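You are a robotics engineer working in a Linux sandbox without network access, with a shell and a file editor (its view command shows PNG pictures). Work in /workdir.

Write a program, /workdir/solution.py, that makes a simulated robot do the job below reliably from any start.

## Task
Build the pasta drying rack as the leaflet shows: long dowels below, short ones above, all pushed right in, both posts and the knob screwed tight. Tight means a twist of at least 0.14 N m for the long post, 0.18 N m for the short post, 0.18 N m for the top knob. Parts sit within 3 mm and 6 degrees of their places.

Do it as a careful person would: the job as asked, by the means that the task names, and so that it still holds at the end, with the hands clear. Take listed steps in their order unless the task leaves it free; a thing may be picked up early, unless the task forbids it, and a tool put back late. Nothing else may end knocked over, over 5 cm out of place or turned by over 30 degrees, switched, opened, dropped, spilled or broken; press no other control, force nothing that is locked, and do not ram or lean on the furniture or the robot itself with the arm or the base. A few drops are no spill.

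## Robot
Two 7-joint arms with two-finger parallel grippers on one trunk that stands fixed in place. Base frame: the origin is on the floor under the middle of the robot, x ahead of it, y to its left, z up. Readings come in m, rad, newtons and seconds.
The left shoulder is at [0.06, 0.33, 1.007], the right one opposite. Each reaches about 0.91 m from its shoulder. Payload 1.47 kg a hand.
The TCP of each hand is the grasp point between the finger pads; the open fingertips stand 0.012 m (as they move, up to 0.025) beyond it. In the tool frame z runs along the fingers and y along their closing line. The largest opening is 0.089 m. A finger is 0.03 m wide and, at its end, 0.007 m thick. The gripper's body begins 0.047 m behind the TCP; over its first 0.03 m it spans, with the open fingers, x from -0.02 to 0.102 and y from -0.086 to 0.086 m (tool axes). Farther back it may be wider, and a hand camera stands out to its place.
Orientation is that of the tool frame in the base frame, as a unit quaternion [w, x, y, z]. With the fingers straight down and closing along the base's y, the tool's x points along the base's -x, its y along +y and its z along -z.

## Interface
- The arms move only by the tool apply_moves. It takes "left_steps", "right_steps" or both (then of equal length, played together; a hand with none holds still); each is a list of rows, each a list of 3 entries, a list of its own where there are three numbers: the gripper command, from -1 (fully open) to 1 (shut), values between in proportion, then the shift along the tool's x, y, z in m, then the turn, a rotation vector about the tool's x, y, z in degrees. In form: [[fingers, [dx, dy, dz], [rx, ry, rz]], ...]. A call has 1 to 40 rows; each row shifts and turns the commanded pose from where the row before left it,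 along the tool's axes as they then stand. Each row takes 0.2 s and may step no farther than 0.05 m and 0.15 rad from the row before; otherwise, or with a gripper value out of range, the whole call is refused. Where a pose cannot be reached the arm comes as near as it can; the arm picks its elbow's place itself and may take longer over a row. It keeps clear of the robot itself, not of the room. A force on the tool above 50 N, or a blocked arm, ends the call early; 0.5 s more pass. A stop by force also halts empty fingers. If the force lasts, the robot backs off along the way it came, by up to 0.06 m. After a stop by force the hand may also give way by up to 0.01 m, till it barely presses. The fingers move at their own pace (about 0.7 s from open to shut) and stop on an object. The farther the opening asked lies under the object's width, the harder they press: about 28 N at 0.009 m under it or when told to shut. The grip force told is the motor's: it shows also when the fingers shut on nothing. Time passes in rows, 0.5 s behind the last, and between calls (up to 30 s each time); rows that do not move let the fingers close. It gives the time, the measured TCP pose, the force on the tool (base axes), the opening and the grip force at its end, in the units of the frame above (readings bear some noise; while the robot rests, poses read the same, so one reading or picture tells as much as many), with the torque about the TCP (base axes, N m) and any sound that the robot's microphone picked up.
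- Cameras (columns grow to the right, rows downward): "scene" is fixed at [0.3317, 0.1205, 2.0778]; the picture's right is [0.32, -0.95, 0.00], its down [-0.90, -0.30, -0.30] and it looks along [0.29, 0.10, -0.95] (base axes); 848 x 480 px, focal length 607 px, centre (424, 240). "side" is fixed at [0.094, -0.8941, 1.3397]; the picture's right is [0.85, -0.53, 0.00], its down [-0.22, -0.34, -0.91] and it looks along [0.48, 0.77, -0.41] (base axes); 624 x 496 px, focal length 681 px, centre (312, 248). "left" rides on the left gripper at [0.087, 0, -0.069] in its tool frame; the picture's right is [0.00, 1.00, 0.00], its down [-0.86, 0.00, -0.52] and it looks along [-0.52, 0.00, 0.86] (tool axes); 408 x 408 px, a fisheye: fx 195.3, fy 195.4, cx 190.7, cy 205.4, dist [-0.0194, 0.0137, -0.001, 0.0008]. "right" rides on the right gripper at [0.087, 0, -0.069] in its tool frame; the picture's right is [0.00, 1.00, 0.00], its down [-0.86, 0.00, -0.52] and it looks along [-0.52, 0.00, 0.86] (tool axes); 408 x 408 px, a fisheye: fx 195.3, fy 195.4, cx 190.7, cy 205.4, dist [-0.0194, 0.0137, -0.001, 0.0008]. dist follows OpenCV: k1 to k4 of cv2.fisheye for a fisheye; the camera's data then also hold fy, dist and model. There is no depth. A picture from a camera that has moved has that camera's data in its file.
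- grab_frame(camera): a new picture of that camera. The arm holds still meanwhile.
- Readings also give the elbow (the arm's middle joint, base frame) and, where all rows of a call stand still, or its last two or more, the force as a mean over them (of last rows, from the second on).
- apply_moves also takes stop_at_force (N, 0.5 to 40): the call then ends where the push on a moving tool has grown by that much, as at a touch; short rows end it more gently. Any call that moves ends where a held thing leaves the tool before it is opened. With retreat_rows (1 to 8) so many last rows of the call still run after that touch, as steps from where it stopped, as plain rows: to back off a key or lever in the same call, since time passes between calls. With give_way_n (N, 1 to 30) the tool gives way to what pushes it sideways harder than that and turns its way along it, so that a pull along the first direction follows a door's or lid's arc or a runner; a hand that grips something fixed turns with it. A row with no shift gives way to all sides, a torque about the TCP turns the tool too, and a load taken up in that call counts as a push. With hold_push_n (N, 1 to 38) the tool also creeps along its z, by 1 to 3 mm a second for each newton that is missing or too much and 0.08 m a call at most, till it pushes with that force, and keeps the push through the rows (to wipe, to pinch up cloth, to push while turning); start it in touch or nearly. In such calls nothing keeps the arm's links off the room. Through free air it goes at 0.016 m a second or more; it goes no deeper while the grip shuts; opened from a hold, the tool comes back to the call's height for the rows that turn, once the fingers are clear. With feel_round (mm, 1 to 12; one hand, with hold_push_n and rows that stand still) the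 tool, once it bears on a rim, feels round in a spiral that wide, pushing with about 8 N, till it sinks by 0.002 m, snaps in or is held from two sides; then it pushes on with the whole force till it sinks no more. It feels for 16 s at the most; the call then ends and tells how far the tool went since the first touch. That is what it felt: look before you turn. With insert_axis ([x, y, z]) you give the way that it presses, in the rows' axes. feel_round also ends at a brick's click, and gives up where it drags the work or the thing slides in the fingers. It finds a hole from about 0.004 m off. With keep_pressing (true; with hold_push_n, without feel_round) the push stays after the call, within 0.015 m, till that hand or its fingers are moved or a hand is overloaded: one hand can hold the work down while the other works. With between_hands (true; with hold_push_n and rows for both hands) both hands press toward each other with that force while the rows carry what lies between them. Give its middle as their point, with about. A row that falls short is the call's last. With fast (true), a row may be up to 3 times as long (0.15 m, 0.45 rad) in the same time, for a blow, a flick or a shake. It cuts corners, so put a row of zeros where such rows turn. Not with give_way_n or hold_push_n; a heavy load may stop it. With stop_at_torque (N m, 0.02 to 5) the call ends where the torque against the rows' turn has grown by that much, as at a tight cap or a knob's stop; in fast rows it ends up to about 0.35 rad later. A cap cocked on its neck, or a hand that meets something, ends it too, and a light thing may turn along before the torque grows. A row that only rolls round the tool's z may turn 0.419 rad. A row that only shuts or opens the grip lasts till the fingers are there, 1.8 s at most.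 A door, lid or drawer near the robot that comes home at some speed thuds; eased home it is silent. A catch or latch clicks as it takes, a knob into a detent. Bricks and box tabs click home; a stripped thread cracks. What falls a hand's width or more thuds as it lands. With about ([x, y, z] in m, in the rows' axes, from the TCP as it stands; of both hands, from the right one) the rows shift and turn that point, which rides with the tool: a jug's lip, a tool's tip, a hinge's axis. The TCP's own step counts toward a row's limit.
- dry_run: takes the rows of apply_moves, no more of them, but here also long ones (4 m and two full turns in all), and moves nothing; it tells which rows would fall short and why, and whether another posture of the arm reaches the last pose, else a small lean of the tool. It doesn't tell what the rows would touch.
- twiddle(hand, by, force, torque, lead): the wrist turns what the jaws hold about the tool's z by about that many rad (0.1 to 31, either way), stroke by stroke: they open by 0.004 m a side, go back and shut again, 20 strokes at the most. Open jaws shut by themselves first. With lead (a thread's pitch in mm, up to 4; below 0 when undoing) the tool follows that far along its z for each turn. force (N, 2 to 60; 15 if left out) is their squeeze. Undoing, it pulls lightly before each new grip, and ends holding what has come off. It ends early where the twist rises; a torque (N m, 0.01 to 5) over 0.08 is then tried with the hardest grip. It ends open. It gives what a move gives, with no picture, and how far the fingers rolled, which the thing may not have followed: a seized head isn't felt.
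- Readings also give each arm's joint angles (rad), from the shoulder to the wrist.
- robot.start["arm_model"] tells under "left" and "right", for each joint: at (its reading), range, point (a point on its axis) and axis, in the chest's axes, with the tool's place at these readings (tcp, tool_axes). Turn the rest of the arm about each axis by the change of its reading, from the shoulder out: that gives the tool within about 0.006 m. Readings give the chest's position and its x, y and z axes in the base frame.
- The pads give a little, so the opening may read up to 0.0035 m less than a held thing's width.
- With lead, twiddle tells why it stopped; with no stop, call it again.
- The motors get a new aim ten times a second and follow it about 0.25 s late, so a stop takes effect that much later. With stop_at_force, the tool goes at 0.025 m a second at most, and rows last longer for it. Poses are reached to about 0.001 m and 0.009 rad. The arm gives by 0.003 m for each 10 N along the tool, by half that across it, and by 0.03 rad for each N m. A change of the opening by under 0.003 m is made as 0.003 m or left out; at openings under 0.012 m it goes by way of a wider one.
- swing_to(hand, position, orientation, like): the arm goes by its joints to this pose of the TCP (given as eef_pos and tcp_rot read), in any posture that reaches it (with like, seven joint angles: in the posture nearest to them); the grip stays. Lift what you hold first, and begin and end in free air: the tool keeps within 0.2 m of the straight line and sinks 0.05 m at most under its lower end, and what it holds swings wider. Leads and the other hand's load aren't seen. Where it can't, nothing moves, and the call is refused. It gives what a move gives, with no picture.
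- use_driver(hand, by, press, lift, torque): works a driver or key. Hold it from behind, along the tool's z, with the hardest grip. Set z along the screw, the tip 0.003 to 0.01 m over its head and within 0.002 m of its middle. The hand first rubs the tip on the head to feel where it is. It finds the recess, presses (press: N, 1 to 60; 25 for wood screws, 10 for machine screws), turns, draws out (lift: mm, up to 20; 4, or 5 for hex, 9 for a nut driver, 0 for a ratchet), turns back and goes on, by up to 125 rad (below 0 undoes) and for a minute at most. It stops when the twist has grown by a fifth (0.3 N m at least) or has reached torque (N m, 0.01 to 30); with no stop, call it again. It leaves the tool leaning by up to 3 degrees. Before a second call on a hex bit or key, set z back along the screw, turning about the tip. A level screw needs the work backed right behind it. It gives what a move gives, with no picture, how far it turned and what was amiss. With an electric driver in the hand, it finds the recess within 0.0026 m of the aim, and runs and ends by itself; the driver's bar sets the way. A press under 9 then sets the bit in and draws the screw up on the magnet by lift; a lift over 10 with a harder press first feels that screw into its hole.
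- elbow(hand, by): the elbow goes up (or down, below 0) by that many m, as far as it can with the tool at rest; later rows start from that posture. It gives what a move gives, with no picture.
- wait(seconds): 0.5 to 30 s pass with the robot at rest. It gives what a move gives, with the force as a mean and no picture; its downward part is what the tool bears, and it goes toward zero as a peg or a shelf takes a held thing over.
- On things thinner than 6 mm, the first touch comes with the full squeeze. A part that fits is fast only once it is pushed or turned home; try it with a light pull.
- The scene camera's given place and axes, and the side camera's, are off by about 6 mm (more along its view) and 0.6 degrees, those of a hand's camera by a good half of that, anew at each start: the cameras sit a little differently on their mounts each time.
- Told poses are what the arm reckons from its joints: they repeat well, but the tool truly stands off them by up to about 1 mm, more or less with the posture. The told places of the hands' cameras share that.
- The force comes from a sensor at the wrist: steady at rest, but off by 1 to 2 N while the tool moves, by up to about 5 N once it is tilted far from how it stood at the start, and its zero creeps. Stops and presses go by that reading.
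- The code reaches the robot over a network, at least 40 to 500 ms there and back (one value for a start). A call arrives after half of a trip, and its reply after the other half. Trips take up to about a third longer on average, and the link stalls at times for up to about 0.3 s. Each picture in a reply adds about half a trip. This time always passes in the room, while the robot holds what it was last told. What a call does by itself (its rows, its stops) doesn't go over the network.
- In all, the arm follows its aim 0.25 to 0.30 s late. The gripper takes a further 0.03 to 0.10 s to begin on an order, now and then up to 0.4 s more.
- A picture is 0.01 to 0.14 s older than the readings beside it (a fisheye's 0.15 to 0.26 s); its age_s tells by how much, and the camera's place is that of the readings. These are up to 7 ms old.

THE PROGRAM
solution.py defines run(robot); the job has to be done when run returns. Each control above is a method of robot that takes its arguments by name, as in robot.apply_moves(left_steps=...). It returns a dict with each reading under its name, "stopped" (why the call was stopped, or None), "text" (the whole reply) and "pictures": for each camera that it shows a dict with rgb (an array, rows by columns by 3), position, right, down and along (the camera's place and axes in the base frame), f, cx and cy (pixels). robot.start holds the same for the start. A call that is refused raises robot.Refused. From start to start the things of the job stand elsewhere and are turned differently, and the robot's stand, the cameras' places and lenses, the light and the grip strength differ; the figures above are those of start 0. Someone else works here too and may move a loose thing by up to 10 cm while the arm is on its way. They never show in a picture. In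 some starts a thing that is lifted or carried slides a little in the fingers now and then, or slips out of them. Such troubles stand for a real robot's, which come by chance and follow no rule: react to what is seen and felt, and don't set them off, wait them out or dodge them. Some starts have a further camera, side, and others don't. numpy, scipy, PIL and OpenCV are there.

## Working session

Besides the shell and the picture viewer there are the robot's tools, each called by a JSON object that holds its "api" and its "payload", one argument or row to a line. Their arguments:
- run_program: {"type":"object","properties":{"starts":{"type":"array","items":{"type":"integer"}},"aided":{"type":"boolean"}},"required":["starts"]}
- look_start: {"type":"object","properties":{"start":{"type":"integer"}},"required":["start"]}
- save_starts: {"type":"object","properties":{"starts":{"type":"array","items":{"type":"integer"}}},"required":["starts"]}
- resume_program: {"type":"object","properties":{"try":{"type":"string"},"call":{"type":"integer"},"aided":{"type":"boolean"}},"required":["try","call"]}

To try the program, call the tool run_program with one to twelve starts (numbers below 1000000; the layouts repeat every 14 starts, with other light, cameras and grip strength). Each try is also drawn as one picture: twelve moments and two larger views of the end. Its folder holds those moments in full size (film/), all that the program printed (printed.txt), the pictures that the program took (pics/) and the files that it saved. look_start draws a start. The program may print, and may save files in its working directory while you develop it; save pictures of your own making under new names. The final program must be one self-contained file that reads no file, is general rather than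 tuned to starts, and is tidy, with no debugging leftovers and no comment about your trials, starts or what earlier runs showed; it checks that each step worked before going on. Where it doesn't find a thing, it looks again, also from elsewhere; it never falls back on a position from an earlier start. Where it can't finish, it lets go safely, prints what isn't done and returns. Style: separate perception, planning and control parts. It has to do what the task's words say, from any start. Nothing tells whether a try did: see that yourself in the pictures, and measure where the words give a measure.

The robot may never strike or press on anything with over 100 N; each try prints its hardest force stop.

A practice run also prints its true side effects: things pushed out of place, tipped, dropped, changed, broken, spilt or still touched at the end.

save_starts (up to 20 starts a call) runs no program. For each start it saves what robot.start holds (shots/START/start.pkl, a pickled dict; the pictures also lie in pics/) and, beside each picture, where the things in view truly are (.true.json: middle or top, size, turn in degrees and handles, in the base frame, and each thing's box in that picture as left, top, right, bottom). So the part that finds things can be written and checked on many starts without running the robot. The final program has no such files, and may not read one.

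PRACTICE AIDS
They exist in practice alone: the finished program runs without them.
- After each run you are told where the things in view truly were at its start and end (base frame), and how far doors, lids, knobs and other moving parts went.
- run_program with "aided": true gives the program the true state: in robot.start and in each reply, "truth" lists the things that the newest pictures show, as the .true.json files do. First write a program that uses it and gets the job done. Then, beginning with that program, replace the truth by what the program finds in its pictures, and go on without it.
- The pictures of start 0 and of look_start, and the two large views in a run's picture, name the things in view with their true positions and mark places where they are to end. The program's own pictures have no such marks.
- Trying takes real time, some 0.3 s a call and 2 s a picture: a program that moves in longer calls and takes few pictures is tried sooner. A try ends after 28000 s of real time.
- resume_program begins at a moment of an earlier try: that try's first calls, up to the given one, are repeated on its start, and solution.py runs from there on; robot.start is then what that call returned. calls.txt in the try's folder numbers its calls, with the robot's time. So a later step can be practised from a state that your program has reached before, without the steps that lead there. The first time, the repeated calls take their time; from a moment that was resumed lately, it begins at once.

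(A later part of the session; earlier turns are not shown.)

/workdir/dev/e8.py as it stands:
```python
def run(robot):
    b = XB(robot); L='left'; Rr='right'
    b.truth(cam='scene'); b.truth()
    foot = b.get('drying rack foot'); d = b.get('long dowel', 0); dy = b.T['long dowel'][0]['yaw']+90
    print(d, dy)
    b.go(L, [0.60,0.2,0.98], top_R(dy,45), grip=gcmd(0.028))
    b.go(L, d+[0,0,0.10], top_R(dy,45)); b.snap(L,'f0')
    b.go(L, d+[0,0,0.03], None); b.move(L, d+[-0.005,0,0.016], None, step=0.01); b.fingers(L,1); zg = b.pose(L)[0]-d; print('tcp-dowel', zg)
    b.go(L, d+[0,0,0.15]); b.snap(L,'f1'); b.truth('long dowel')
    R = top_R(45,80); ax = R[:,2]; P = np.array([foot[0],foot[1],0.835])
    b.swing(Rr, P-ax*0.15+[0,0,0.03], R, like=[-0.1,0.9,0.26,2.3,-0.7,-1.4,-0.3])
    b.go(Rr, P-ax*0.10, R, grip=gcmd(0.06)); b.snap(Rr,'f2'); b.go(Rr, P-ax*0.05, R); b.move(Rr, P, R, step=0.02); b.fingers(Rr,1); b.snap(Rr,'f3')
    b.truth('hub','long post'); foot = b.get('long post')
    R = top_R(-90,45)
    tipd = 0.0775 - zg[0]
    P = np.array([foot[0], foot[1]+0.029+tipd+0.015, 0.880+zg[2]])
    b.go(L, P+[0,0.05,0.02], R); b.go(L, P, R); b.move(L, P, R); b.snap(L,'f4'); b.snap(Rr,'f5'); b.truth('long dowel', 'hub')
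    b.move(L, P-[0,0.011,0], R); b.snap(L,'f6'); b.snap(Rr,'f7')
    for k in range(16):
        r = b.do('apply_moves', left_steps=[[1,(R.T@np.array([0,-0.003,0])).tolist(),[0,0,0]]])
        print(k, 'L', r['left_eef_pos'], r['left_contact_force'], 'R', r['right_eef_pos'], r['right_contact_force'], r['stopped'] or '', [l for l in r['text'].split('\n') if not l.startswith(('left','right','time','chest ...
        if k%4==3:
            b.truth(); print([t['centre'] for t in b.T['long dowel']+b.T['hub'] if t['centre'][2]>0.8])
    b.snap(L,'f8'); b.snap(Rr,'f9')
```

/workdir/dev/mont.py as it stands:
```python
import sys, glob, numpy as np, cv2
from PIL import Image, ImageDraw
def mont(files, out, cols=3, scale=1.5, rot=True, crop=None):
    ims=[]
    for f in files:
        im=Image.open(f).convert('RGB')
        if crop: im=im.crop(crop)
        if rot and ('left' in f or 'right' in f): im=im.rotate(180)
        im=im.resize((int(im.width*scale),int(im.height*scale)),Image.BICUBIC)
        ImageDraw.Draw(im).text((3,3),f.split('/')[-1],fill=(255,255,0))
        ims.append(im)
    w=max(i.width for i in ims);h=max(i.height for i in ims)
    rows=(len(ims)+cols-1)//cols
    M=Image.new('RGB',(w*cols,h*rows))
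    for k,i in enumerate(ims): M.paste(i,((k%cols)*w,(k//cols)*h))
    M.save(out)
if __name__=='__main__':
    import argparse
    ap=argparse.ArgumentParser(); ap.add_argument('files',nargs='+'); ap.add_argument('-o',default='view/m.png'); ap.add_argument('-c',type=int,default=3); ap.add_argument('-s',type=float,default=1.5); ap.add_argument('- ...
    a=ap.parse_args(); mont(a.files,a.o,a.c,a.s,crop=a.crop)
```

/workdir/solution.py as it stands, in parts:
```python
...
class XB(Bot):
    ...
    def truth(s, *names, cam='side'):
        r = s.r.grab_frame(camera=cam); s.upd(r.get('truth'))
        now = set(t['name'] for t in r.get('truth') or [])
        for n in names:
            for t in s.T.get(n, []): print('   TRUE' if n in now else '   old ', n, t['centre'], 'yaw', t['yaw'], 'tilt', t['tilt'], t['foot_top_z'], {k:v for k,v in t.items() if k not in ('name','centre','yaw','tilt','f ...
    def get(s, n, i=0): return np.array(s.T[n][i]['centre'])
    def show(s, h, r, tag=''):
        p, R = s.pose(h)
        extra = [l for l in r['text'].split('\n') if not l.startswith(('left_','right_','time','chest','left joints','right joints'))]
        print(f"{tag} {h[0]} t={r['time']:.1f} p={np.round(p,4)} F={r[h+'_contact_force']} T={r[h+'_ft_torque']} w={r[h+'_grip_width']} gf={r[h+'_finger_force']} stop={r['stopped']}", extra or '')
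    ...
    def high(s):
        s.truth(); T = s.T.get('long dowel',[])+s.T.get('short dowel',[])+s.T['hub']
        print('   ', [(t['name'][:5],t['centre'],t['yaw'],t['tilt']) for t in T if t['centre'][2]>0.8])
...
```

```bash
mkdir -p /workdir/dev/src; cd /workdir/dev/src
cat > 00_head.py <<'E'
"""Builds the pasta drying rack.

The foot is drawn within reach of both arms. Each tier is then a post screwed onto the stack, a hub slid onto
the post and four dowels pushed into the hub while the other hand holds it. The knob closes the stack.
"""
import cv2
import numpy as np
from scipy.optimize import least_squares
from scipy.spatial.transform import Rotation

UP = np.array([0.0, 0.0, 1.0])


class Trouble(Exception):
    """A step did not work."""


def turn(axis, degrees):
    return Rotation.from_euler(axis, degrees, degrees=True).as_matrix()


def rotation_vector(matrix):
    return Rotation.from_matrix(matrix).as_rotvec()


def rotation_matrix(vector):
    return cv2.Rodrigues(np.asarray(vector, float))[0]


def bearing(degrees):
    """The level unit vector that points at this angle from the base's x axis."""
    return np.array([np.cos(np.radians(degrees)), np.sin(np.radians(degrees)), 0.0])


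def angle_of(vector):
    return float(np.degrees(np.arctan2(vector[1], vector[0])))


def wrap(degrees, period=360.0):
    return (degrees + period / 2) % period - period / 2


def at_height(point, z):
    return np.array([point[0], point[1], z])


E
cat > 30_plan.py <<'E'
# ---------------------------------------------------------------- planning

def tool_axes(heading, pitch):
    """Tool axes with the fingers tipped by pitch from straight down toward the heading, camera uppermost."""
    return turn('z', heading) @ turn('y', -pitch) @ np.diag([1.0, -1.0, -1.0])


class Chain:
    """Kinematics of one arm, and routes for it in joint space."""
    REST = np.array([0.0, 0.3, 0.0, 1.6, 0.0, 0.6, 0.0])
    STIFF = np.array([0.6, 0.5, 0.8, 0.1, 0.7, 0.2, 0.15])
    LONGEST_LEG = 1.1

    def __init__(self, start, side):
        model = start['arm_model'][side]
        axes, chest = np.array(start['chest axes']).T, np.array(start['chest position'])
        self.zero, self.limits = np.array(model['at']), np.array(model['range'])
        self.points = np.array(model['point']) @ axes.T + chest
        self.axes = np.array(model['axis']) @ axes.T
        self.axes /= np.linalg.norm(self.axes, axis=1)[:, None]
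        self.tcp = axes @ np.array(model['tcp']) + chest
        self.tool = Rotation.from_matrix(axes @ np.array(model['tool_axes']).T).as_matrix()
        self.shoulder = self.points[1]

    def forward(self, joints):
        """The TCP, the tool axes, and a point and a direction of every joint."""
        frame, shift, points, axes = np.eye(3), np.zeros(3), [], []
        for point, axis, angle in zip(self.points, self.axes, joints - self.zero):
            points.append(frame @ point + shift)
            axes.append(frame @ axis)
            step = rotation_matrix(axis * angle)
            shift = shift + frame @ (point - step @ point)
            frame = frame @ step
        return frame @ self.tcp + shift, frame @ self.tool, np.array(points), np.array(axes)

    def solve(self, place, axes, seed, rest=None):
        """Joints for a pose, leaning toward rest, and the distance by which they miss it."""
        joints = np.array(seed, float)
        rest = joints.copy() if rest is None else rest
        for left in range(70, 0, -1):
            tcp, tool, points, joint_axes = self.forward(joints)
            error = np.r_[place - tcp, 0.3 * rotation_vector(axes @ tool.T)]
            jacobian = np.vstack([np.cross(joint_axes, tcp - points).T, 0.3 * joint_axes.T])
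            step = jacobian.T @ np.linalg.solve(jacobian @ jacobian.T + 1e-4 * np.eye(6), error)
            if left > 12:
                swivel = np.linalg.svd(jacobian)[2][-1]
                step += 0.4 * swivel * (swivel @ (self.STIFF * (rest - joints)))
            step *= min(1.0, 0.3 / (np.abs(step).max() + 1e-9))
            joints = np.clip(joints + step, self.limits[:, 0] + 0.03, self.limits[:, 1] - 0.03)
        return joints, float(np.linalg.norm(error))

    def posture(self, place, axes):
        """The usual posture for a pose, or None if the pose is out of reach."""
        joints, miss = self.solve(place, axes, self.REST, self.REST)
        return joints if miss < 0.001 else None

    def route(self, first, last, splits=4):
        """Postures from first to last, in legs that are short and keep near the straight line."""
        begin, end = self.forward(first)[0], self.forward(last)[0]
        middle = (first + last) / 2
        place, axes = self.forward(middle)[:2]
        straight = np.linalg.norm(place - (begin + end) / 2) < 0.04 and place[2] > min(begin[2], end[2]) - 0.015
        if splits == 0 or (straight and np.abs(last - first).max() < self.LONGEST_LEG):
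            return [last]
        middle = self.solve((begin + end) / 2, axes, middle)[0]
        return self.route(first, middle, splits - 1) + self.route(middle, last, splits - 1)


E
cat > 40_control.py <<'E'
# ---------------------------------------------------------------- control

class Body:
    """The robot with its newest readings."""

    def __init__(self, robot):
        self.robot = robot
        self.readings = robot.start
        self.hands = {side: Hand(self, side) for side in ('left', 'right')}

    def call(self, control, **arguments):
        reply = getattr(self.robot, control)(**arguments)
        if 'left_eef_pos' in reply:
            self.readings = reply
        return reply

    def picture(self, camera):
        return self.robot.grab_frame(camera=camera)['pictures'][camera]

    def step_both(self, aims):
        """One row that takes both hands to their aims, given as {hand: (place, axes)}."""
        rows = {hand.side + '_steps': hand.rows_to(*aim, count=1) for hand, aim in aims.items()}
        stopped = self.call('apply_moves', **rows)['stopped']
        for hand, aim in aims.items():
            hand.aim = hand.pose if stopped else aim
        return stopped


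class Hand:
    """One arm with its gripper. It keeps track of the commanded pose, from which all rows start."""
    WIDEST = 0.089

    def __init__(self, body, side):
        self.body, self.side = body, side
        self.sign = 1 if side == 'left' else -1
        self.chain = Chain(body.robot.start, side)
        self.aim = self.pose
        self.fingers = 1.0 if self.reading('finger_force') > 5 else self.command_for(self.width)

    def reading(self, name):
        return np.array(self.body.readings[f'{self.side}_{name}'], float)

    @property
    def pose(self):
        w, x, y, z = self.reading('tcp_rot')
        return self.reading('eef_pos'), Rotation.from_quat([x, y, z, w]).as_matrix()

    @property
    def place(self):
        return self.reading('eef_pos')

    @property
    def width(self):
        return float(self.reading('grip_width'))

    @property
    def joints(self):
        return self.reading('joint angles')

    @property
    def force(self):
        return self.reading('contact_force')

    @property
    def torque(self):
        return self.reading('ft_torque')

    def command_for(self, opening):
        return float(np.clip(1 - 2 * opening / self.WIDEST, -1, 1))

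    def rows_between(self, poses):
        rows = []
        for (place, axes), (next_place, next_axes) in zip(poses, poses[1:]):
            rows.append([self.fingers, (axes.T @ (next_place - place)).tolist(),
                         np.degrees(rotation_vector(axes.T @ next_axes)).tolist()])
        return rows

    def line_to(self, place, axes, step=0.04, count=None):
        begin, begin_axes = self.aim
        vector = rotation_vector(begin_axes.T @ axes)
        count = count or int(max(np.linalg.norm(place - begin) / step, np.linalg.norm(vector) / 0.13)) + 1
        return [(begin + (place - begin) * t, begin_axes @ rotation_matrix(vector * t))
                for t in np.linspace(0, 1, count + 1)[1:]]

    def rows_to(self, place, axes, count):
        return self.rows_between([self.aim] + self.line_to(place, axes, count=count))

    def follow(self, poses, **options):
        """Goes through the poses, one row each. Tells why it was stopped, if it was."""
        for first in range(0, len(poses), 40):
            part = poses[first:first + 40]
            rows = self.rows_between([self.aim] + part)
            stopped = self.body.call('apply_moves', **{self.side + '_steps': rows}, **options)['stopped']
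            self.aim = self.pose if stopped else part[-1]
            if stopped:
                return stopped
        return None

    def move(self, place, axes=None, step=0.04, **options):
        axes = self.aim[1] if axes is None else axes
        return self.follow(self.line_to(np.asarray(place, float), axes, step), **options)

    def shift(self, offset, **options):
        return self.move(self.aim[0] + offset, **options)

    def corrected(self, place, axes, gain=1.0):
        """The aim that makes up for the way in which the arm stands off the pose."""
        now, now_axes = self.pose
        lag = rotation_matrix(0.7 * gain * rotation_vector(axes @ now_axes.T))
        return self.aim[0] + gain * (place - now), lag @ self.aim[1]

    def settle(self, place, axes):
        """Goes to a pose in free air, as exactly as the arm can."""
        self.move(place, axes)
        for _ in range(2):
            if np.linalg.norm(self.place - place) > 0.0005:
                self.move(*self.corrected(place, axes, 0.8))
        if np.linalg.norm(self.place - place) > 0.003:
            raise Trouble(f'the {self.side} arm does not get to {np.round(place, 3)}')

    def rest(self, rows=1):
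        self.follow([self.aim] * rows)

    def open(self, opening):
        self.fingers = self.command_for(opening)
        self.rest()

    def close(self):
        self.fingers = 1.0
        self.rest()
        return self.width

    def travel(self, place, axes, opening=None):
        """Goes by the joints to the usual posture for a pose."""
        posture = self.chain.posture(place, axes)
        if posture is None:
            raise Trouble(f'{np.round(place, 3)} is out of reach of the {self.side} arm')
        for joints in self.chain.route(self.joints, posture):
            aim = self.chain.forward(joints)[:2]
            x, y, z, w = Rotation.from_matrix(aim[1]).as_quat()
            stopped = self.body.call('swing_to', hand=self.side, position=aim[0].tolist(),
                                     orientation=[w, x, y, z], like=joints.tolist())['stopped']
            self.aim = self.pose if stopped else aim
            if stopped and 'left the tool' not in stopped:
                raise Trouble(f'the {self.side} arm was stopped on its way: {stopped}')
        if opening is not None and abs(opening - self.width) > 0.003:
            self.open(opening)


E
cd /workdir; cat > dev/t_reach.py <<'E'
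import pickle,json,glob,time,sys
exec(open('dev/src/00_head.py').read()+open('dev/src/30_plan.py').read())
np.set_printoptions(precision=2,suppress=True,linewidth=160)
st=pickle.load(open('shots/0/start.pkl','rb')); C={s:Chain(st,s) for s in('left','right')}
print(C['left'].shoulder, tool_axes(0,0), tool_axes(0,45))
def t(tag,side,p,h,pi):
    t0=time.time(); q,m=C[side].solve(np.array(p),tool_axes(h,pi),Chain.REST,Chain.REST); el=C[side].forward(q)[2][3]
    print(f'{tag:14s}',side[0],np.array(p),h,pi,q,'MISS %.3f'%m if m>.001 else '', 'el',el)
for y in (-0.02,0.19):
    x=0.60
    t('hold','right',[x,y,.895],45,45); t('ins','left',[x,y+.12,.895],-90,45); t('crank','left',[x-.07,y+.07,.895],-45,45); t('crank','left',[x-.093,y,.895],0,45)
    t('hold2','left',[x,y,.985],-45,45); t('ins2','right',[x,y-.1,.985],90,45); t('crank','right',[x-.05,y-.05,.985],45,45); t('crank','right',[x-.073,y,.985],0,45)
    t('post','left',[x,y,.89],-30,45); t('post2','right',[x,y,.99],45,45); t('knob','right',[x,y,1.05],45,45); t('screw','left',[x,y,1.06],0,0); t('screw','right',[x,y,1.06],0,0)
    t('dowel','left',[.68,y+.25,.776],0,45);t('dowel','left',[.68,y+.4,.776],0,45);t('dowel','left',[.68,y+.4,.9],0,45)
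    t('dowel','right',[.71,y-.26,.776],0,45);t('dowel','right',[.71,y-.4,.776],-14,45)
t('sp','right',[.829,.003,.80],23,45);t('sp','right',[.86,-.067,.80],18,45);t('sp','right',[.86,-.067,.92],18,45);t('lp','left',[.835,.249,.835],-6,45);t('lp','left',[.835,.249,.98],-6,45)
E
python dev/t_reach.py
```

```text
[0.06 0.33 1.01] [[ 1.  0.  0.]
 [ 0. -1.  0.]
 [ 0.  0. -1.]] [[ 0.71  0.    0.71]
 [ 0.   -1.    0.  ]
 [ 0.71  0.   -0.71]]
hold           r [ 0.6  -0.02  0.9 ] 45 45 [-0.24  0.46  0.72  2.22 -0.2  -0.15 -0.26]  el [ 0.23 -0.34  1.25]
ins            l [0.6 0.1 0.9] -90 45 [-0.13  0.43  0.34  1.87  0.85  0.91 -1.95]  el [0.23 0.33 1.25]
crank          l [0.53 0.05 0.9 ] -45 45 [ 0.43  0.14  0.19  2.25  1.85  0.1  -1.99]  el [0.14 0.28 1.29]
crank          l [ 0.51 -0.02  0.9 ] 0 45 [ 0.57  0.21  0.2   2.18 -1.37  0.56  1.91]  el [0.15 0.26 1.28]
hold2          l [ 0.6  -0.02  0.98] -45 45 [ 0.07  0.24  0.55  2.08  0.42  0.09 -0.63]  el [0.17 0.3  1.28]
ins2           r [ 0.6  -0.12  0.98] 90 45 [-0.08  0.29  0.22  1.79  0.82  1.11 -1.85]  el [ 0.19 -0.33  1.27]
crank          r [ 0.55 -0.07  0.98] 45 45 [ 0.35 -0.05  0.17  2.32  1.07  0.22 -1.24]  el [ 0.09 -0.31  1.3 ]
crank          r [ 0.53 -0.02  0.98] 0 45 [ 0.39 -0.    0.29  2.21 -1.08  0.53  1.53]  el [ 0.1 -0.3  1.3]
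post           l [ 0.6  -0.02  0.89] -30 45 [ 0.72  0.41 -0.13  2.16  0.1  -0.21 -0.01]  el [0.19 0.23 1.25]
post2          r [ 0.6  -0.02  0.99] 45 45 [ 0.14  0.16  0.42  2.11  0.76  0.17 -0.96]  el [ 0.15 -0.3   1.29]
knob           r [ 0.6  -0.02  1.05] 45 45 [ 0.25  0.06  0.27  2.05  0.6   0.32 -0.78]  el [ 0.12 -0.3   1.3 ]
screw          l [ 0.6  -0.02  1.06] 0 0 [ 0.54  0.75  0.09  0.69 -0.06  1.7   0.6 ]  el [0.26 0.2  1.19]
screw          r [ 0.6  -0.02  1.06] 0 0 [ 0.45  0.59  0.12  0.96 -0.07  1.6   0.55]  el [ 0.24 -0.23  1.22]
dowel          l [0.68 0.23 0.78] 0 45 [ 0.37  0.69 -0.12  2.14  0.3  -0.47 -0.02]  el [0.27 0.25 1.2 ]
dowel          l [0.68 0.38 0.78] 0 45 [-0.18  0.67  0.06  2.18 -0.16 -0.5   0.01]  el [0.28 0.37 1.2 ]
dowel          l [0.68 0.38 0.9 ] 0 45 [-0.36  0.34  0.25  2.24 -0.14 -0.21 -0.01]  el [0.2  0.37 1.27]
dowel          r [ 0.71 -0.28  0.78] 0 45 [ 0.19  0.73 -0.07  2.06  0.14 -0.43  0.  ]  el [ 0.29 -0.29  1.19]
dowel          r [ 0.71 -0.42  0.78] -14 45 [ 0.04  0.74 -0.14  2.04  0.14 -0.41  0.06]  el [ 0.3  -0.33  1.19]
hold           r [0.6  0.19 0.9 ] 45 45 [ 0.7   0.68  0.06  1.68 -0.14  0.    0.08]  el [ 0.23 -0.18  1.2 ]
ins            l [0.6  0.31 0.9 ] -90 45 [-0.37  0.45  0.14  1.78  0.74  1.24 -2.18]  el [0.23 0.39 1.25]
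crank          l [0.53 0.26 0.9 ] -45 45 [ 0.05 -0.07 -0.01  2.5   1.44  0.51 -2.  ]  el [0.09 0.33 1.3 ]
crank          l [0.51 0.19 0.9 ] 0 45 [ 0.19 -0.09  0.05  2.52 -1.89  0.17  2.07]  el [0.08 0.32 1.3 ]
hold2          l [0.6  0.19 0.98] -45 45 [ 0.12 -0.02  0.07  2.24  1.09  0.47 -1.49]  el [0.11 0.32 1.3 ]
ins2           r [0.6  0.09 0.98] 90 45 [ 0.1   0.53  0.51  1.56  0.62  0.79 -1.45]  el [ 0.24 -0.29  1.24]
crank          r [0.55 0.14 0.98] 45 45 [ 0.57  0.32  0.19  1.96 -0.19  0.08  0.12]  el [ 0.17 -0.25  1.27]
crank          r [0.53 0.19 0.98] 0 45 [ 0.96  0.51  0.04  1.51 -0.92  0.86  1.53]  el [ 0.17 -0.17  1.24]
post           l [0.6  0.19 0.89] -30 45 [ 0.24  0.18  0.09  2.22  1.82  0.13 -1.97]  el [0.16 0.3  1.29]
post2          r [0.6  0.19 0.99] 45 45 [ 0.62  0.53  0.16  1.62 -0.18  0.21  0.1 ]  el [ 0.21 -0.21  1.23]
knob           r [0.6  0.19 1.05] 45 45 [ 0.59  0.47  0.2   1.54 -0.17  0.36  0.08]  el [ 0.2  -0.22  1.24]
screw          l [0.6  0.19 1.06] 0 0 [ 0.18  0.29  0.09  1.41 -0.03  1.44  0.27]  el [0.19 0.3  1.27]
screw          r [0.6  0.19 1.06] 0 0 [ 0.77  1.06  0.02  0.24 -0.02  1.79  0.77] MISS 0.080 el [ 0.26 -0.13  1.1 ]
dowel          l [0.68 0.44 0.78] 0 45 [-0.41  0.7   0.14  2.13 -0.33 -0.46  0.02]  el [0.27 0.41 1.2 ]
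dowel          l [0.68 0.59 0.78] 0 45 [-1.04  0.9   0.6   1.93 -0.29 -0.21 -0.47]  el [0.22 0.53 1.16]
dowel          l [0.68 0.59 0.9 ] 0 45 [-1.09  0.58  0.75  1.97  0.32  0.02 -0.88]  el [0.18 0.48 1.23]
dowel          r [ 0.71 -0.07  0.78] 0 45 [ 0.96  0.94 -0.59  1.82  0.19 -0.16  0.54]  el [ 0.23 -0.13  1.14]
dowel          r [ 0.71 -0.21  0.78] -14 45 [ 0.87  0.89 -0.64  1.97  0.31 -0.21  0.51]  el [ 0.25 -0.16  1.16]
sp             r [0.83 0.   0.8 ] 23 45 [ 0.4   1.19  0.01  1.04 -0.07  0.13  0.06]  el [ 0.33 -0.22  1.07]
sp             r [ 0.86 -0.07  0.8 ] 18 45 [ 0.31  1.21  0.01  1.   -0.05  0.15  0.04]  el [ 0.34 -0.24  1.06]
sp             r [ 0.86 -0.07  0.92] 18 45 [ 0.3   0.99  0.03  1.05 -0.06  0.32  0.04]  el [ 0.32 -0.25  1.12]
lp             l [0.83 0.25 0.83] -6 45 [ 0.1   0.88  0.    1.5  -0.01 -0.03  0.01]  el [0.32 0.3  1.15]
lp             l [0.83 0.25 0.98] -6 45 [ 0.09  0.64  0.02  1.47 -0.03  0.25  0.02]  el [0.28 0.31 1.21]
```

```bash
cd /workdir
cat > dev/x_common.py <<'E'

# ---------------------------------------------------------------- DEV
import pickle
np.set_printoptions(precision=4, suppress=True, linewidth=200)
PAD = np.array([-0.006, 0, 0.0145])
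_call = Body.call
def _logged(self, control, **a):
    r = _call(self, control, **a)
    extra = [l for l in r['text'].split('\n') if not l.startswith(('left_','right_','time','chest','left joints','right joints','truth'))]
    if extra or r['stopped']: print('   !', control, r['time'], r['stopped'], [e[:160] for e in extra])
    return r
Body.call = _logged
class X:
    def __init__(s, robot):
        s.b = Body(robot); s.L = s.b.hands['left']; s.R = s.b.hands['right']; s.T = {}; s.n = 0
        s.upd(robot.start.get('truth'))
    def upd(s, T):
        for t in T or []:
            old = s.T.setdefault(t['name'], [])
            old[:] = [o for o in old if o.get('_n') == s.n] + [dict(t, _n=s.n)]
    def truth(s, cam='scene', save=None):
        s.n += 1; r = s.b.robot.grab_frame(camera=cam); s.upd(r.get('truth'))
        if save: pickle.dump({'pic': r['pictures'][cam], 'state': {k:v for k,v in s.b.readings.items() if k not in ('pictures','arm_model')}, 'truth': r.get('truth')}, open(f'{save}.pkl','wb'))
    def near(s, name, p):
        t = min(s.T[name], key=lambda t: np.linalg.norm(np.array(t['centre'])-p))
        if t['_n'] != s.n: print('   (old truth)', name)
        return np.array(t['centre']), t
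    def show(s, *names):
        for n in names:
            for t in s.T.get(n, []):
                if t['_n'] == s.n and (n not in ('hub','long dowel','short dowel') or t['centre'][2] > 0.8): print('   T', n, t['centre'], 'yaw', t['yaw'], 'tilt', t['tilt'], t['foot_top_z'])
    def st(s, h, tag=''):
        print(f"{tag:10s} {h.side[0]} t={s.b.readings['time']:.0f} p={h.place} F={h.force} T={h.torque} w={h.width} q={np.round(h.joints,2)}")
    def park(s, h): h.travel(np.array([0.42, h.sign*0.42, 1.08]), tool_axes(0, 20))
    def radial(s, h, p): return angle_of(p - h.chain.shoulder)
    def hover(s, h, p, heading, z, opening=None):
        A = tool_axes(heading, 45); h.travel(at_height(p - A @ PAD, z), A, opening); return A
    def pick(s, h, name, guess, heading, dz, opening, hz=0.96, tag=None):
        s.hover(h, guess, heading, hz, opening); s.truth(h.side, tag); p, t = s.near(name, guess)
        if 'dowel' in name: heading = wrap(t['yaw']+90, 180)
        A = tool_axes(heading, 45); P = p + UP*dz - A @ PAD
        h.move(at_height(P, P[2]+0.03), A); h.settle(P, A); h.close(); s.st(h, 'got '+name)
        h.shift(UP*0.03, step=0.015); return A, t
    def screw(s, h, p, name):
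        A = tool_axes(0, 0); h.travel(p + UP*0.055, A, 0.05); h.settle(p + UP*0.01, A); h.settle(p, A); s.st(h, 'at screw')
        def roll(deg, sink=0.0, step=20, **kw):
            P, A = h.aim; n = int(abs(deg)/step)+1
            return h.follow([(P - UP*sink*min(1, 3*i/n), A @ turn('z', deg*i/n)) for i in range(1, n+1)], **kw)
        for k in range(7):
            roll(-np.degrees(2.85 - h.joints[6]), step=23)
            h.settle(p, h.aim[1]); h.close()
            h.shift(-UP*0.011)
            stop = roll(np.degrees(h.joints[6] + 2.85), 0.001, stop_at_torque=0.12); s.st(h, 'stroke')
            if stop: break
            h.shift(UP*0.011); p = at_height(p, p[2]-0.0011); h.open(0.045)
        for k in range(14):
            if h.force[2] < 12: h.shift(-UP*(15-h.force[2])*0.0007)
            roll(5); print('   fine', h.force, h.torque, h.joints[6])
            if h.torque[2] > 0.35: break
        h.move(h.place, h.pose[1]); h.open(0.05); h.shift(UP*0.06); s.truth(h.side); s.show(name, 'drying rack foot', 'hub')
    def put(s, h, name, axis, heading, seat, top, dz, tag=None, off=np.zeros(3)):
        """seat: z of the part's centre when down; top: how far above the seat it starts"""
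        A = s.hover(h, axis, heading, seat + dz + top + 0.03); s.truth(h.side, tag)
        axis = s.near('drying rack foot', axis)[0]; c, t = s.near(name, h.place); g = h.pose[1].T @ (c - h.place); print('   in hand', g + A.T@UP*dz, 'tilt', t['tilt'])
        P = at_height(axis, seat) - A @ g + off
        h.settle(P + UP*top, A); r = h.move(P - UP*0.003, step=0.004, stop_at_force=6); s.st(h, 'put %.1f mm' % ((h.place[2]-P[2])*1000))
        return P, A
E
cat > dev/e12.py <<'E'
def run(robot):
    x = X(robot); L, R = x.L, x.R
    x.park(L); x.park(R); x.truth('scene', 'scene0')
    foot = x.near('drying rack foot', np.zeros(3))[0]
    A = x.hover(L, foot, -10, 0.96, 0.03); x.truth('left', 'foot0'); foot = x.near('drying rack foot', foot)[0]
    P = at_height(foot, 0.768) - A @ np.array([-0.012, 0, 0.022])
    L.move(P + UP*0.02); L.settle(P + UP*0.01, A); L.move(P - UP*0.005, step=0.003, stop_at_force=3); x.st(L, 'touch'); print(P)
    L.settle(at_height(P, L.place[2]+0.003), A); L.close(); x.st(L, 'stud'); x.truth('left', 'foot1')
    axis = np.array([0.60, foot[1], 0]); L.shift(at_height(axis - foot, 0), step=0.015); x.st(L, 'dragged'); L.open(0.03); L.shift(UP*0.17); x.truth('left', 'foot2'); x.show('drying rack foot')
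    post = x.near('long post', foot)[0]
    x.pick(L, 'long post', post, x.radial(L, post), 0.002, 0.06, 0.99, 'post0'); L.move(at_height(L.aim[0], 0.93))
    x.put(L, 'long post', axis, -30, 0.766+0.0715, 0.018, 0.002, 'post1'); x.truth('left', 'post2'); x.show('long post')
    L.open(0.06); L.shift(UP*0.04 - 0.04*bearing(-30)); L.shift(UP*0.05); x.truth('left', 'post3'); x.show('long post', 'drying rack foot')
    axis = x.near('drying rack foot', foot)[0]
    x.screw(L, at_height(axis, 0.766+0.105), 'long post')
    L.shift(UP*0.04)
    hub, t = x.near('hub', np.array([0.6, 0.5, 0.75])); yaw = wrap(t['yaw'], 90)
    x.pick(L, 'hub', hub, yaw-20, 0, 0.072, 0.93, 'hub0'); L.move(at_height(L.aim[0], 0.97))
    x.put(L, 'hub', axis, -20, 0.880, 0.045, 0, 'hub1'); L.open(0.075); L.shift(UP*0.07); x.truth('left', 'hub2'); x.show('hub')
    x.park(L)
E
cat > dev/mkx.sh <<'E'
cd /workdir; cat dev/src/00_head.py dev/src/30_plan.py dev/src/40_control.py dev/x_common.py dev/$1.py > solution.py
E
sh dev/mkx.sh e12; python -c "import solution"
```

```text
(no output)
```

{"api": "run_program", "payload": {
  "starts": [0],
  "aided": true
}}

```text
start 0: the program ran to its end; ended at 155 s after 114 calls; force stops 0; side effects: none; picture: runs/016_start0/film.png
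truly, at the start (base frame, m): drying rack foot middle [0.687, 0.19, 0.757], turned 170.0 degrees; hub middle [0.599, 0.401, 0.758], turned -92.0 degrees; long dowel middle [0.661, 0.464, 0.761], turned -92.0 degrees; long dowel middle [0.663, 0.504, 0.761], turned -92.0 degrees; long dowel middle [0.664, 0.544, 0.761], turned -92.0 degrees; long dowel middle [0.666, 0.584, 0.761], turned -92.0 degrees; hub middle [0.644, -0.01, 0.758], turned -84.0 degrees; short dowel middle [0.71, -0.069, 0.761], turned -84.0 degrees; short dowel middle [0.714, -0.108, 0.761], turned -84.0 degrees; short dowel middle [0.718, -0.148, 0.761], turned -84.0 degrees; short dowel middle [0.722, -0.188, 0.761], turned -84.0 degrees; long post middle [0.784, 0.4, 0.816], turned -92.0 degrees; short post middle [0.829, 0.003, 0.795], turned -84.0 degrees; top knob middle [0.739, -0.005, 0.763], turned -84.0 degrees; blue rack tray middle [0.687, 0.488, 0.749], turned -92.0 degrees
truly, at the end (base frame, m): drying rack foot middle [0.599, 0.195, 0.757], turned 165.0 degrees; hub middle [0.599, 0.195, 0.88], turned -90.0 degrees; long dowel middle [0.661, 0.464, 0.761], turned -92.0 degrees; long dowel middle [0.663, 0.504, 0.761], turned -92.0 degrees; long dowel middle [0.664, 0.544, 0.761], turned -92.0 degrees; long dowel middle [0.665, 0.584, 0.761], turned -92.0 degrees; hub middle [0.644, -0.01, 0.758], turned -84.0 degrees; short dowel middle [0.71, -0.069, 0.761], turned -84.0 degrees; short dowel middle [0.714, -0.108, 0.761], turned -84.0 degrees; short dowel middle [0.718, -0.148, 0.761], turned -84.0 degrees; short dowel middle [0.722, -0.188, 0.761], turned -84.0 degrees; long post middle [0.599, 0.195, 0.834], turned -132.0 degrees; short post middle [0.829, 0.003,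 0.795], turned -84.0 degrees; top knob middle [0.739, -0.005, 0.763], turned -84.0 degrees; blue rack tray middle [0.687, 0.488, 0.749], turned -92.0 degrees
he force on the tool changed by as much as was asked; the commanded pose now lies on the row's line, as far along as the tool got"]
put -0.5 mm l t=54 p=[0.5881 0.194  0.8544] F=[-0.5  0.7  0.1] T=[-0.06  0.01 -0.04] w=0.0276 q=[ 0.28  0.23  0.02  2.23  2.1   0.18 -2.27]
   T long post [0.594, 0.191, 0.837] yaw -128.0 tilt 0 [0.766, 0.909]
   T long post [0.594, 0.192, 0.837] yaw -128.0 tilt 0 [0.766, 0.909]
   T drying rack foot [0.594, 0.192, 0.757] yaw 169.0 tilt 0 [0.74, 0.774]
at screw   l t=66 p=[0.5937 0.1922 0.8713] F=[ 0.6  0.2 -0.1] T=[-0.04  0.09  0.  ] w=0.0497 q=[ 0.18  0.37  0.08  1.85 -0.04  0.93  0.28]
stroke     l t=75 p=[0.594  0.1905 0.8691] F=[-6.8 -0.5 15.8] T=[-0.07  0.33  0.02] w=0.0276 q=[-0.25  0.44  0.58  1.84 -0.29  0.95 -2.55]
stroke     l t=90 p=[0.594  0.1919 0.8683] F=[-10.    3.4  19.3] T=[-0.06  0.3   0.03] w=0.028 q=[-0.31  0.45  0.64  1.84 -0.33  0.96 -2.54]
stroke     l t=102 p=[0.5942 0.1917 0.8668] F=[-9.9  3.2 19.3] T=[-0.05  0.27  0.03] w=0.0276 q=[-0.34  0.47  0.68  1.84 -0.36  0.96 -2.54]
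   ! apply_moves 114.9 stopped in row 9 (left hand): the torque grew by the amount asked; the commanded pose is now the measured one ['stopped in row 9 (left hand): the torque grew by the amount asked; the commanded pose is now the measured one']
stroke     l t=115 p=[0.5941 0.1926 0.867 ] F=[-1.2  0.7  0. ] T=[-0.08  0.03 -0.04] w=0.0276 q=[ 0.08  0.38  0.2   1.85 -0.09  0.92  0.4 ]
   fine [-7.1  6.  15. ] [0.03 0.09 0.14] 0.325
   fine [-5.9  5.5 15. ] [0.09 0.15 0.24] 0.246
   fine [-3.   5.2 13.3] [0.1  0.1  0.33] 0.164
   fine [-1.1  3.3 12. ] [0.01 0.02 0.39] 0.08
   T long post [0.599, 0.195, 0.834] yaw -132.0 tilt 0 [0.762, 0.905]
   T drying rack foot [0.599, 0.195, 0.757] yaw 165.0 tilt 0 [0.74, 0.774]
got hub    l t=136 p=[0.5936 0.4031 0.7726] F=[-0.2  0.7  0.5] T=[ 0.01  0.06 -0.06] w=0.057 q=[-0.24  0.43  0.04  2.21  2.    0.43 -2.49]
   in hand [-0.0049 -0.0007  0.015 ] tilt 0
   ! apply_moves 148.6 stopped in row 12 (left hand): the force on the tool changed by as much as was asked; the commanded pose now lies on the row's line, as far along as the tool got ["stopped in row 12 (left hand): the force on the tool changed by as much as was asked; the commanded pose now lies on the row's line, as far along as the tool go"]
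put 0.6 mm l t=149 p=[0.5925 0.1963 0.8947] F=[0.4 1.  1.7] T=[-0.02  0.07 -0.09] w=0.057 q=[ 0.23  0.19  0.13  2.15  2.24 -0.03 -2.25]
   T hub [0.599, 0.195, 0.88] yaw -90.0 tilt 0 [0.867, 0.893]
```

```bash
cd /workdir; ls -la --time-style=full-iso runs/016_start0 | head -8; head -12 runs/016_start0/printed.txt | cut -c1-220; tail -3 runs/016_start0/calls.txt; python dev/mont.py runs/016_start0/{foot0,foot1,post0,post1,post2,hub0,hub1,hub2}.pkl -o view/m.png -c 4 -s 1
```

```text
total 7696
drwxr-xr-x  4 agent agent    4096 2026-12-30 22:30:11.586563029 +0000 .
drwxr-xr-x 17 agent agent    4096 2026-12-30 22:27:37.058558251 +0000 ..
-rw-r--r--  1 agent agent    2469 1970-01-01 00:00:00.000000000 +0000 calls.txt
drwxr-xr-x  2 agent agent    4096 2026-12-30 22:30:11.574563028 +0000 film
-rw-r--r--  1 agent agent 1526488 1970-01-01 00:00:00.000000000 +0000 film.png
-rw-r--r--  1 agent agent  506132 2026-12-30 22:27:51.443387989 +0000 foot0.pkl
-rw-r--r--  1 agent agent  506135 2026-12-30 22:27:58.895196251 +0000 foot1.pkl
touch      l t=23 p=[0.6804 0.1915 0.7876] F=[-0.3  0.9  0.7] T=[-0.03  0.06 -0.09] w=0.0301 q=[ 0.4   0.67 -0.21  2.14 -0.12 -0.45  0.24]
[0.68   0.1912 0.792 ]
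stud       l t=26 p=[0.6807 0.1905 0.7908] F=[-0.5  0.8  0.7] T=[-0.02  0.05 -0.1 ] w=0.0 q=[ 0.4   0.66 -0.21  2.14 -0.12 -0.44  0.24]
dragged    l t=28 p=[0.5961 0.1911 0.7949] F=[3.2 0.8 4.1] T=[-0.04 -0.02 -0.11] w=0.0 q=[ 0.54  0.52 -0.27  2.46 -0.   -0.61  0.19]
   T drying rack foot [0.593, 0.191, 0.757] yaw 170.0 tilt 0 [0.74, 0.774]
got long post l t=44 p=[0.7781 0.3997 0.8331] F=[-0.9  0.7  1.2] T=[-0.02  0.04 -0.12] w=0.0276 q=[-0.09  0.73  0.    1.8   0.04 -0.17 -0.04]
   in hand [-0.007  -0.0005  0.0148] tilt 0
   ! apply_moves 53.9 stopped in row 6 (left hand): the force on the tool changed by as much as was asked; the commanded pose now lies on the row's line, as far along as the tool got ["stopped in row 6 (left hand): the f
put -0.5 mm l t=54 p=[0.5881 0.194  0.8544] F=[-0.5  0.7  0.1] T=[-0.06  0.01 -0.04] w=0.0276 q=[ 0.28  0.23  0.02  2.23  2.1   0.18 -2.27]
   T long post [0.594, 0.191, 0.837] yaw -128.0 tilt 0 [0.766, 0.909]
   T long post [0.594, 0.192, 0.837] yaw -128.0 tilt 0 [0.766, 0.909]
   T drying rack foot [0.594, 0.192, 0.757] yaw 169.0 tilt 0 [0.74, 0.774]
112 151.4 s grab_frame
113 153.2 s swing_to
114 154.8 s swing_toTraceback (most recent call last):
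  File "/workdir/dev/mont.py", line 20, in <module>
    a=ap.parse_args(); mont(a.files,a.o,a.c,a.s,crop=a.crop)
                       ~~~~^^^^^^^^^^^^^^^^^^^^^^^^^^^^^^^^^
  File "/workdir/dev/mont.py", line 6, in mont
    im=Image.open(f).convert('RGB')
       ~~~~~~~~~~^^^
    raise UnidentifiedImageError(msg)
PIL.UnidentifiedImageError: cannot identify image file 'runs/016_start0/foot0.pkl'
```

View /workdir/view/m.png

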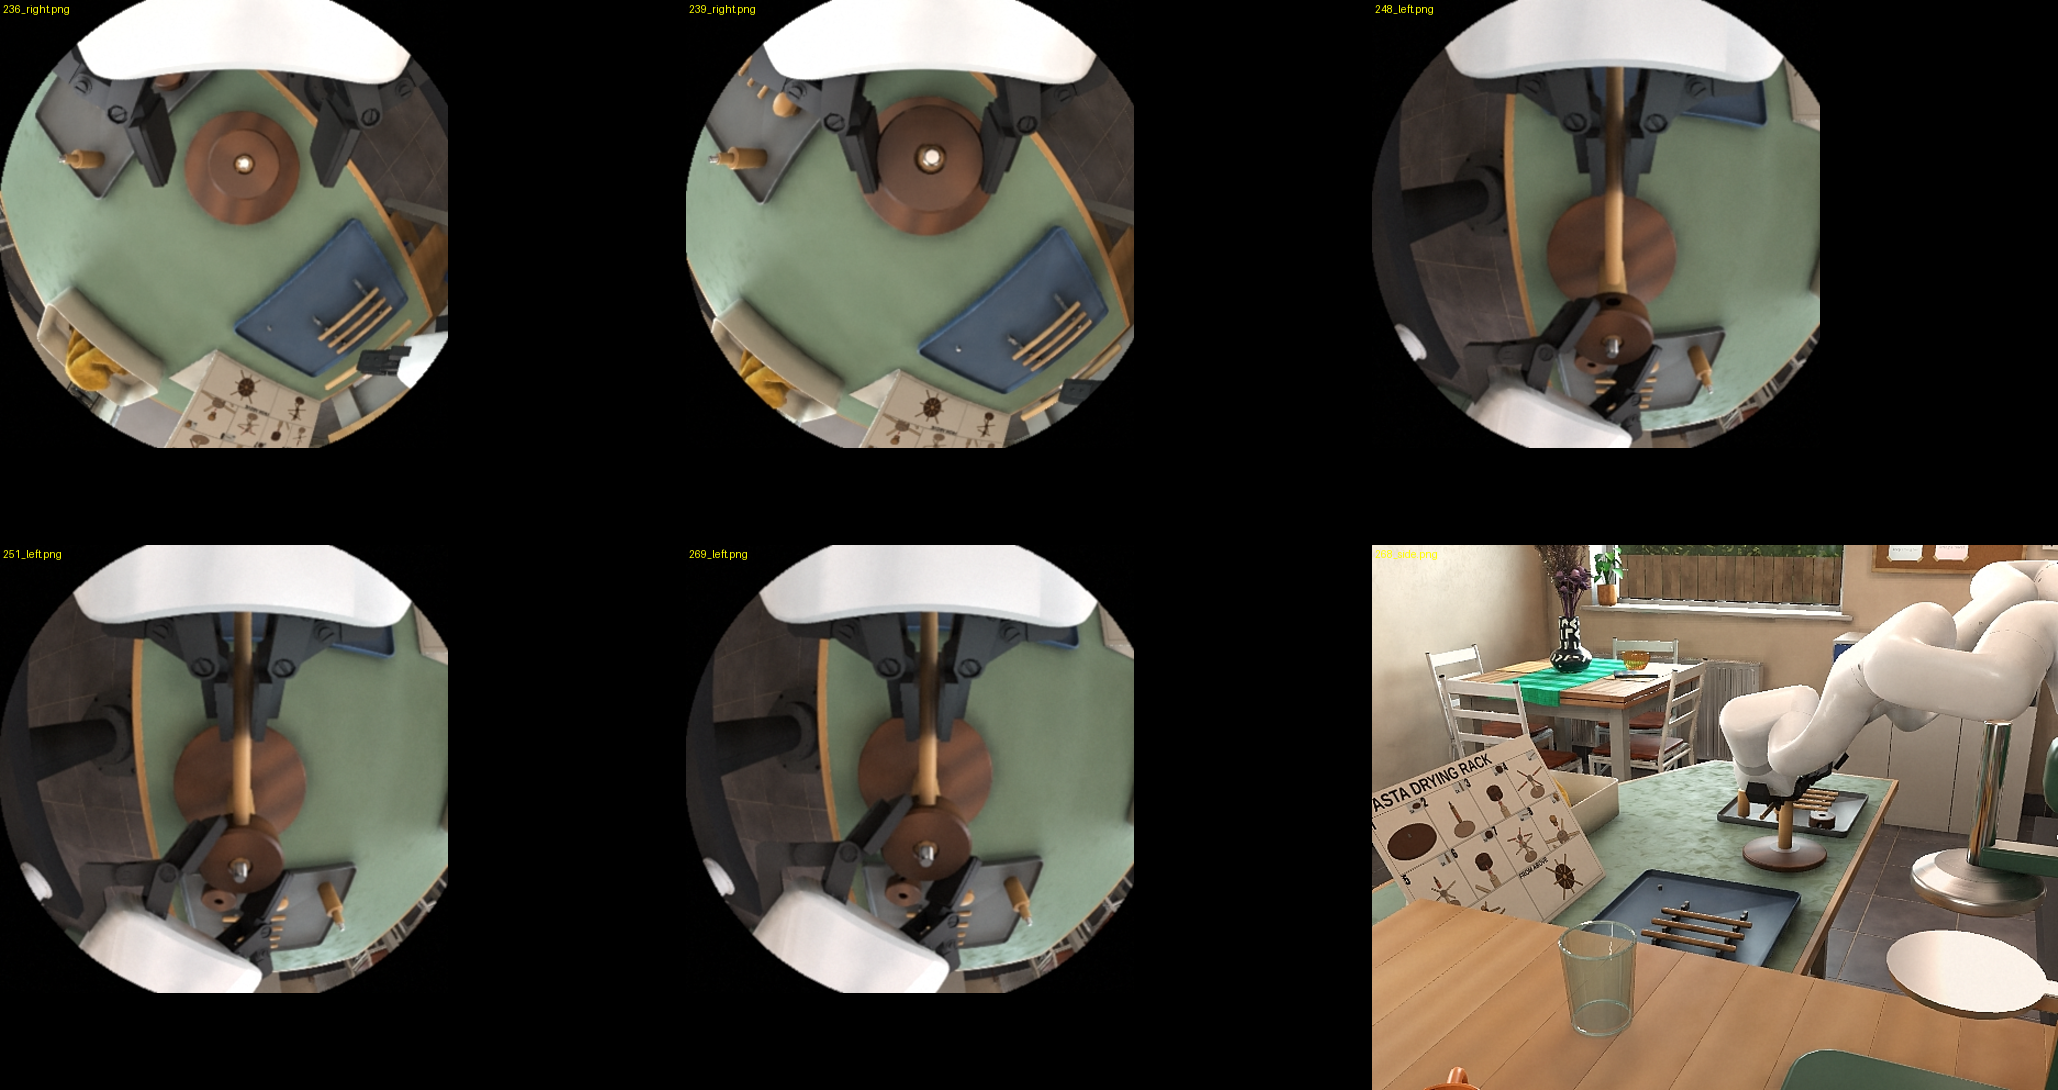

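```bash
cd /workdir; cat > dev/mont.py <<'E'
import sys, argparse, pickle, numpy as np
from PIL import Image, ImageDraw
def load(f):
    if isinstance(f, np.ndarray): return Image.fromarray(f)
    if f.endswith('.pkl'): return Image.fromarray(pickle.load(open(f,'rb'))['pic']['rgb'])
    return Image.open(f).convert('RGB')
def mont(files, out='view/m.png', cols=4, s=1.0, crop=None, labels=None):
    ims=[]
    for i,f in enumerate(files):
        im=load(f)
        if crop: im=im.crop(crop)
        im=im.resize((int(im.width*s),int(im.height*s)),Image.LANCZOS if s!=1 else Image.NEAREST)
        lab = labels[i] if labels else (f.split('/')[-1] if isinstance(f,str) else '')
        ImageDraw.Draw(im).text((3,3),lab,fill=(255,255,0)); ims.append(im)
    w=max(i.width for i in ims); h=max(i.height for i in ims); rows=(len(ims)+cols-1)//cols
    M=Image.new('RGB',(w*min(cols,len(ims)),h*rows))
    for k,im in enumerate(ims): M.paste(im,((k%cols)*w,(k//cols)*h))
    M.save(out)
if __name__=='__main__':
    ap=argparse.ArgumentParser(); ap.add_argument('files',nargs='+'); ap.add_argument('-o',default='view/m.png'); ap.add_argument('-c',type=int,default=4); ap.add_argument('-s',type=float,default=1); ap.add_argument('--crop',type=int,nargs=4)
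    a=ap.parse_args(); mont(a.files,a.o,a.c,a.s,crop=a.crop)
E
python dev/mont.py runs/016_start0/{foot0,foot1,post0,post1,post2,hub0,hub1,hub2}.pkl -o view/m.png -c 4 -s 1
```

```text
(no output)
```

View /workdir/view/m.png

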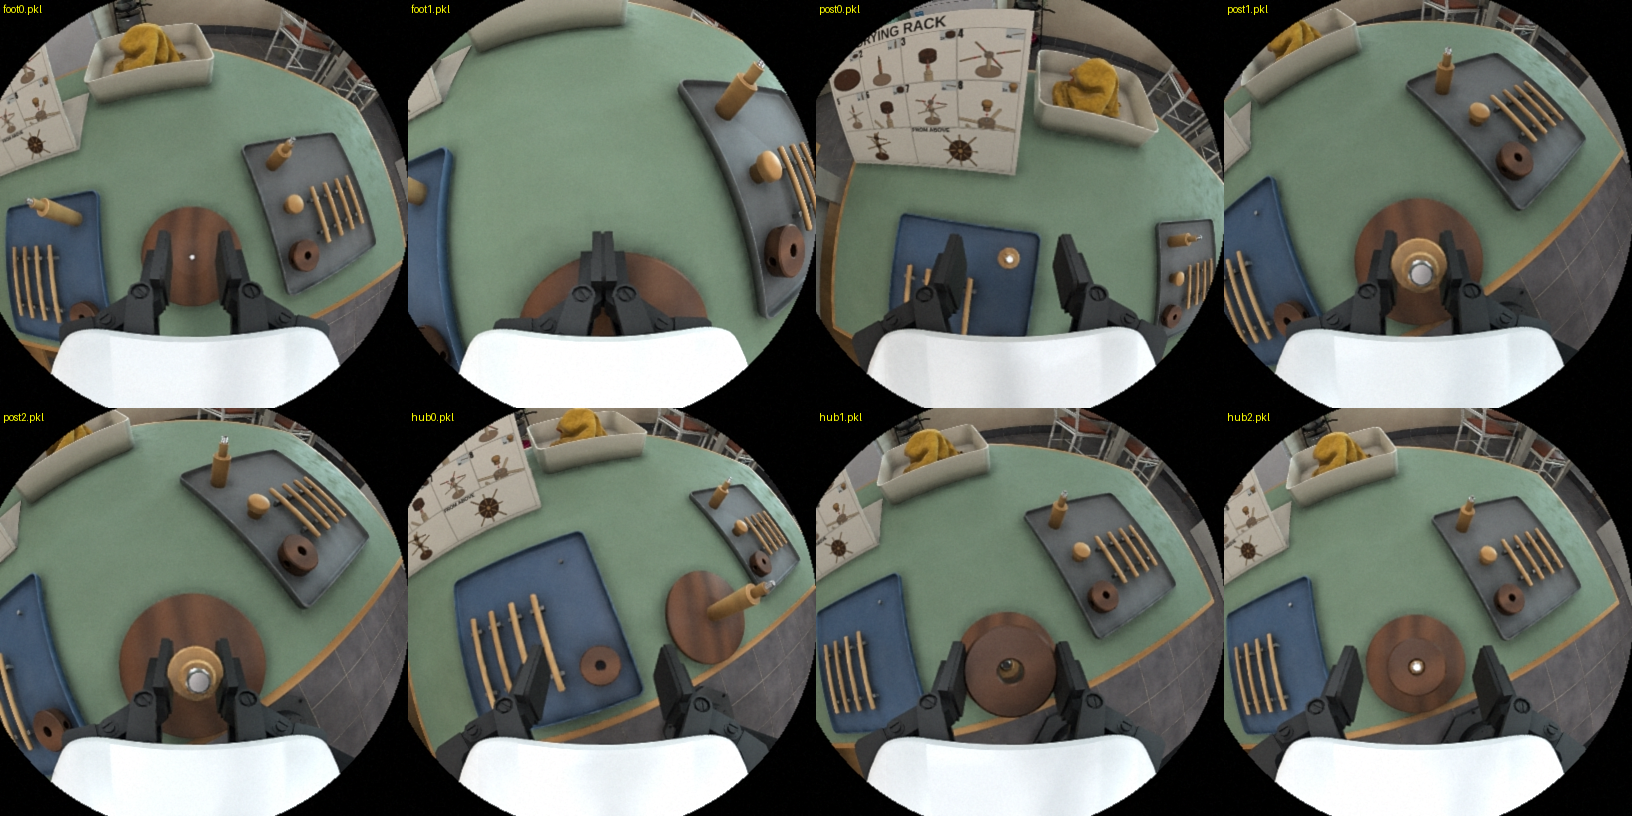

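```bash
cd /workdir; head -16 runs/016_start0/calls.txt | tr '\n' ';'; cat > dev/e13.py <<'E'
def run(robot):
    x = X(robot); L, R = x.L, x.R
    for pitch, fwd in ((45, 0.004), (45, 0.010), (25, 0.002), (25, 0.008)):
        x.truth('left'); foot = x.near('drying rack foot', np.zeros(3))[0]; print(pitch, fwd, foot)
        A = tool_axes(-10, pitch); P = at_height(foot, 0.80) - fwd*bearing(-10)
        L.travel(P + UP*0.05, A, 0.022); L.settle(P, A); L.move(P - UP*0.025, step=0.003, stop_at_force=3); x.st(L, 'touch')
        L.settle(at_height(P, L.place[2]+0.002), A); L.close(); x.st(L, 'stud')
        L.shift(np.array([-0.02, 0.005, 0]), step=0.015); x.st(L, 'dragged'); L.open(0.025); L.shift(UP*0.1); x.truth('left'); x.show('drying rack foot')
E
sh dev/mkx.sh e13
```

```text
1 1.6 s swing_to;2 3.1 s swing_to;3 4.6 s swing_to;4 6.2 s swing_to;5 7.9 s swing_to;6 9.5 s swing_to;7 11.2 s swing_to;8 12.8 s swing_to;9 12.9 s grab_frame;10 14.5 s swing_to;11 16.1 s swing_to;12 17.6 s apply_moves;13 17.7 s grab_frame;14 19.2 s apply_moves;15 20.1 s apply_moves;16 20.9 s apply_moves;
```

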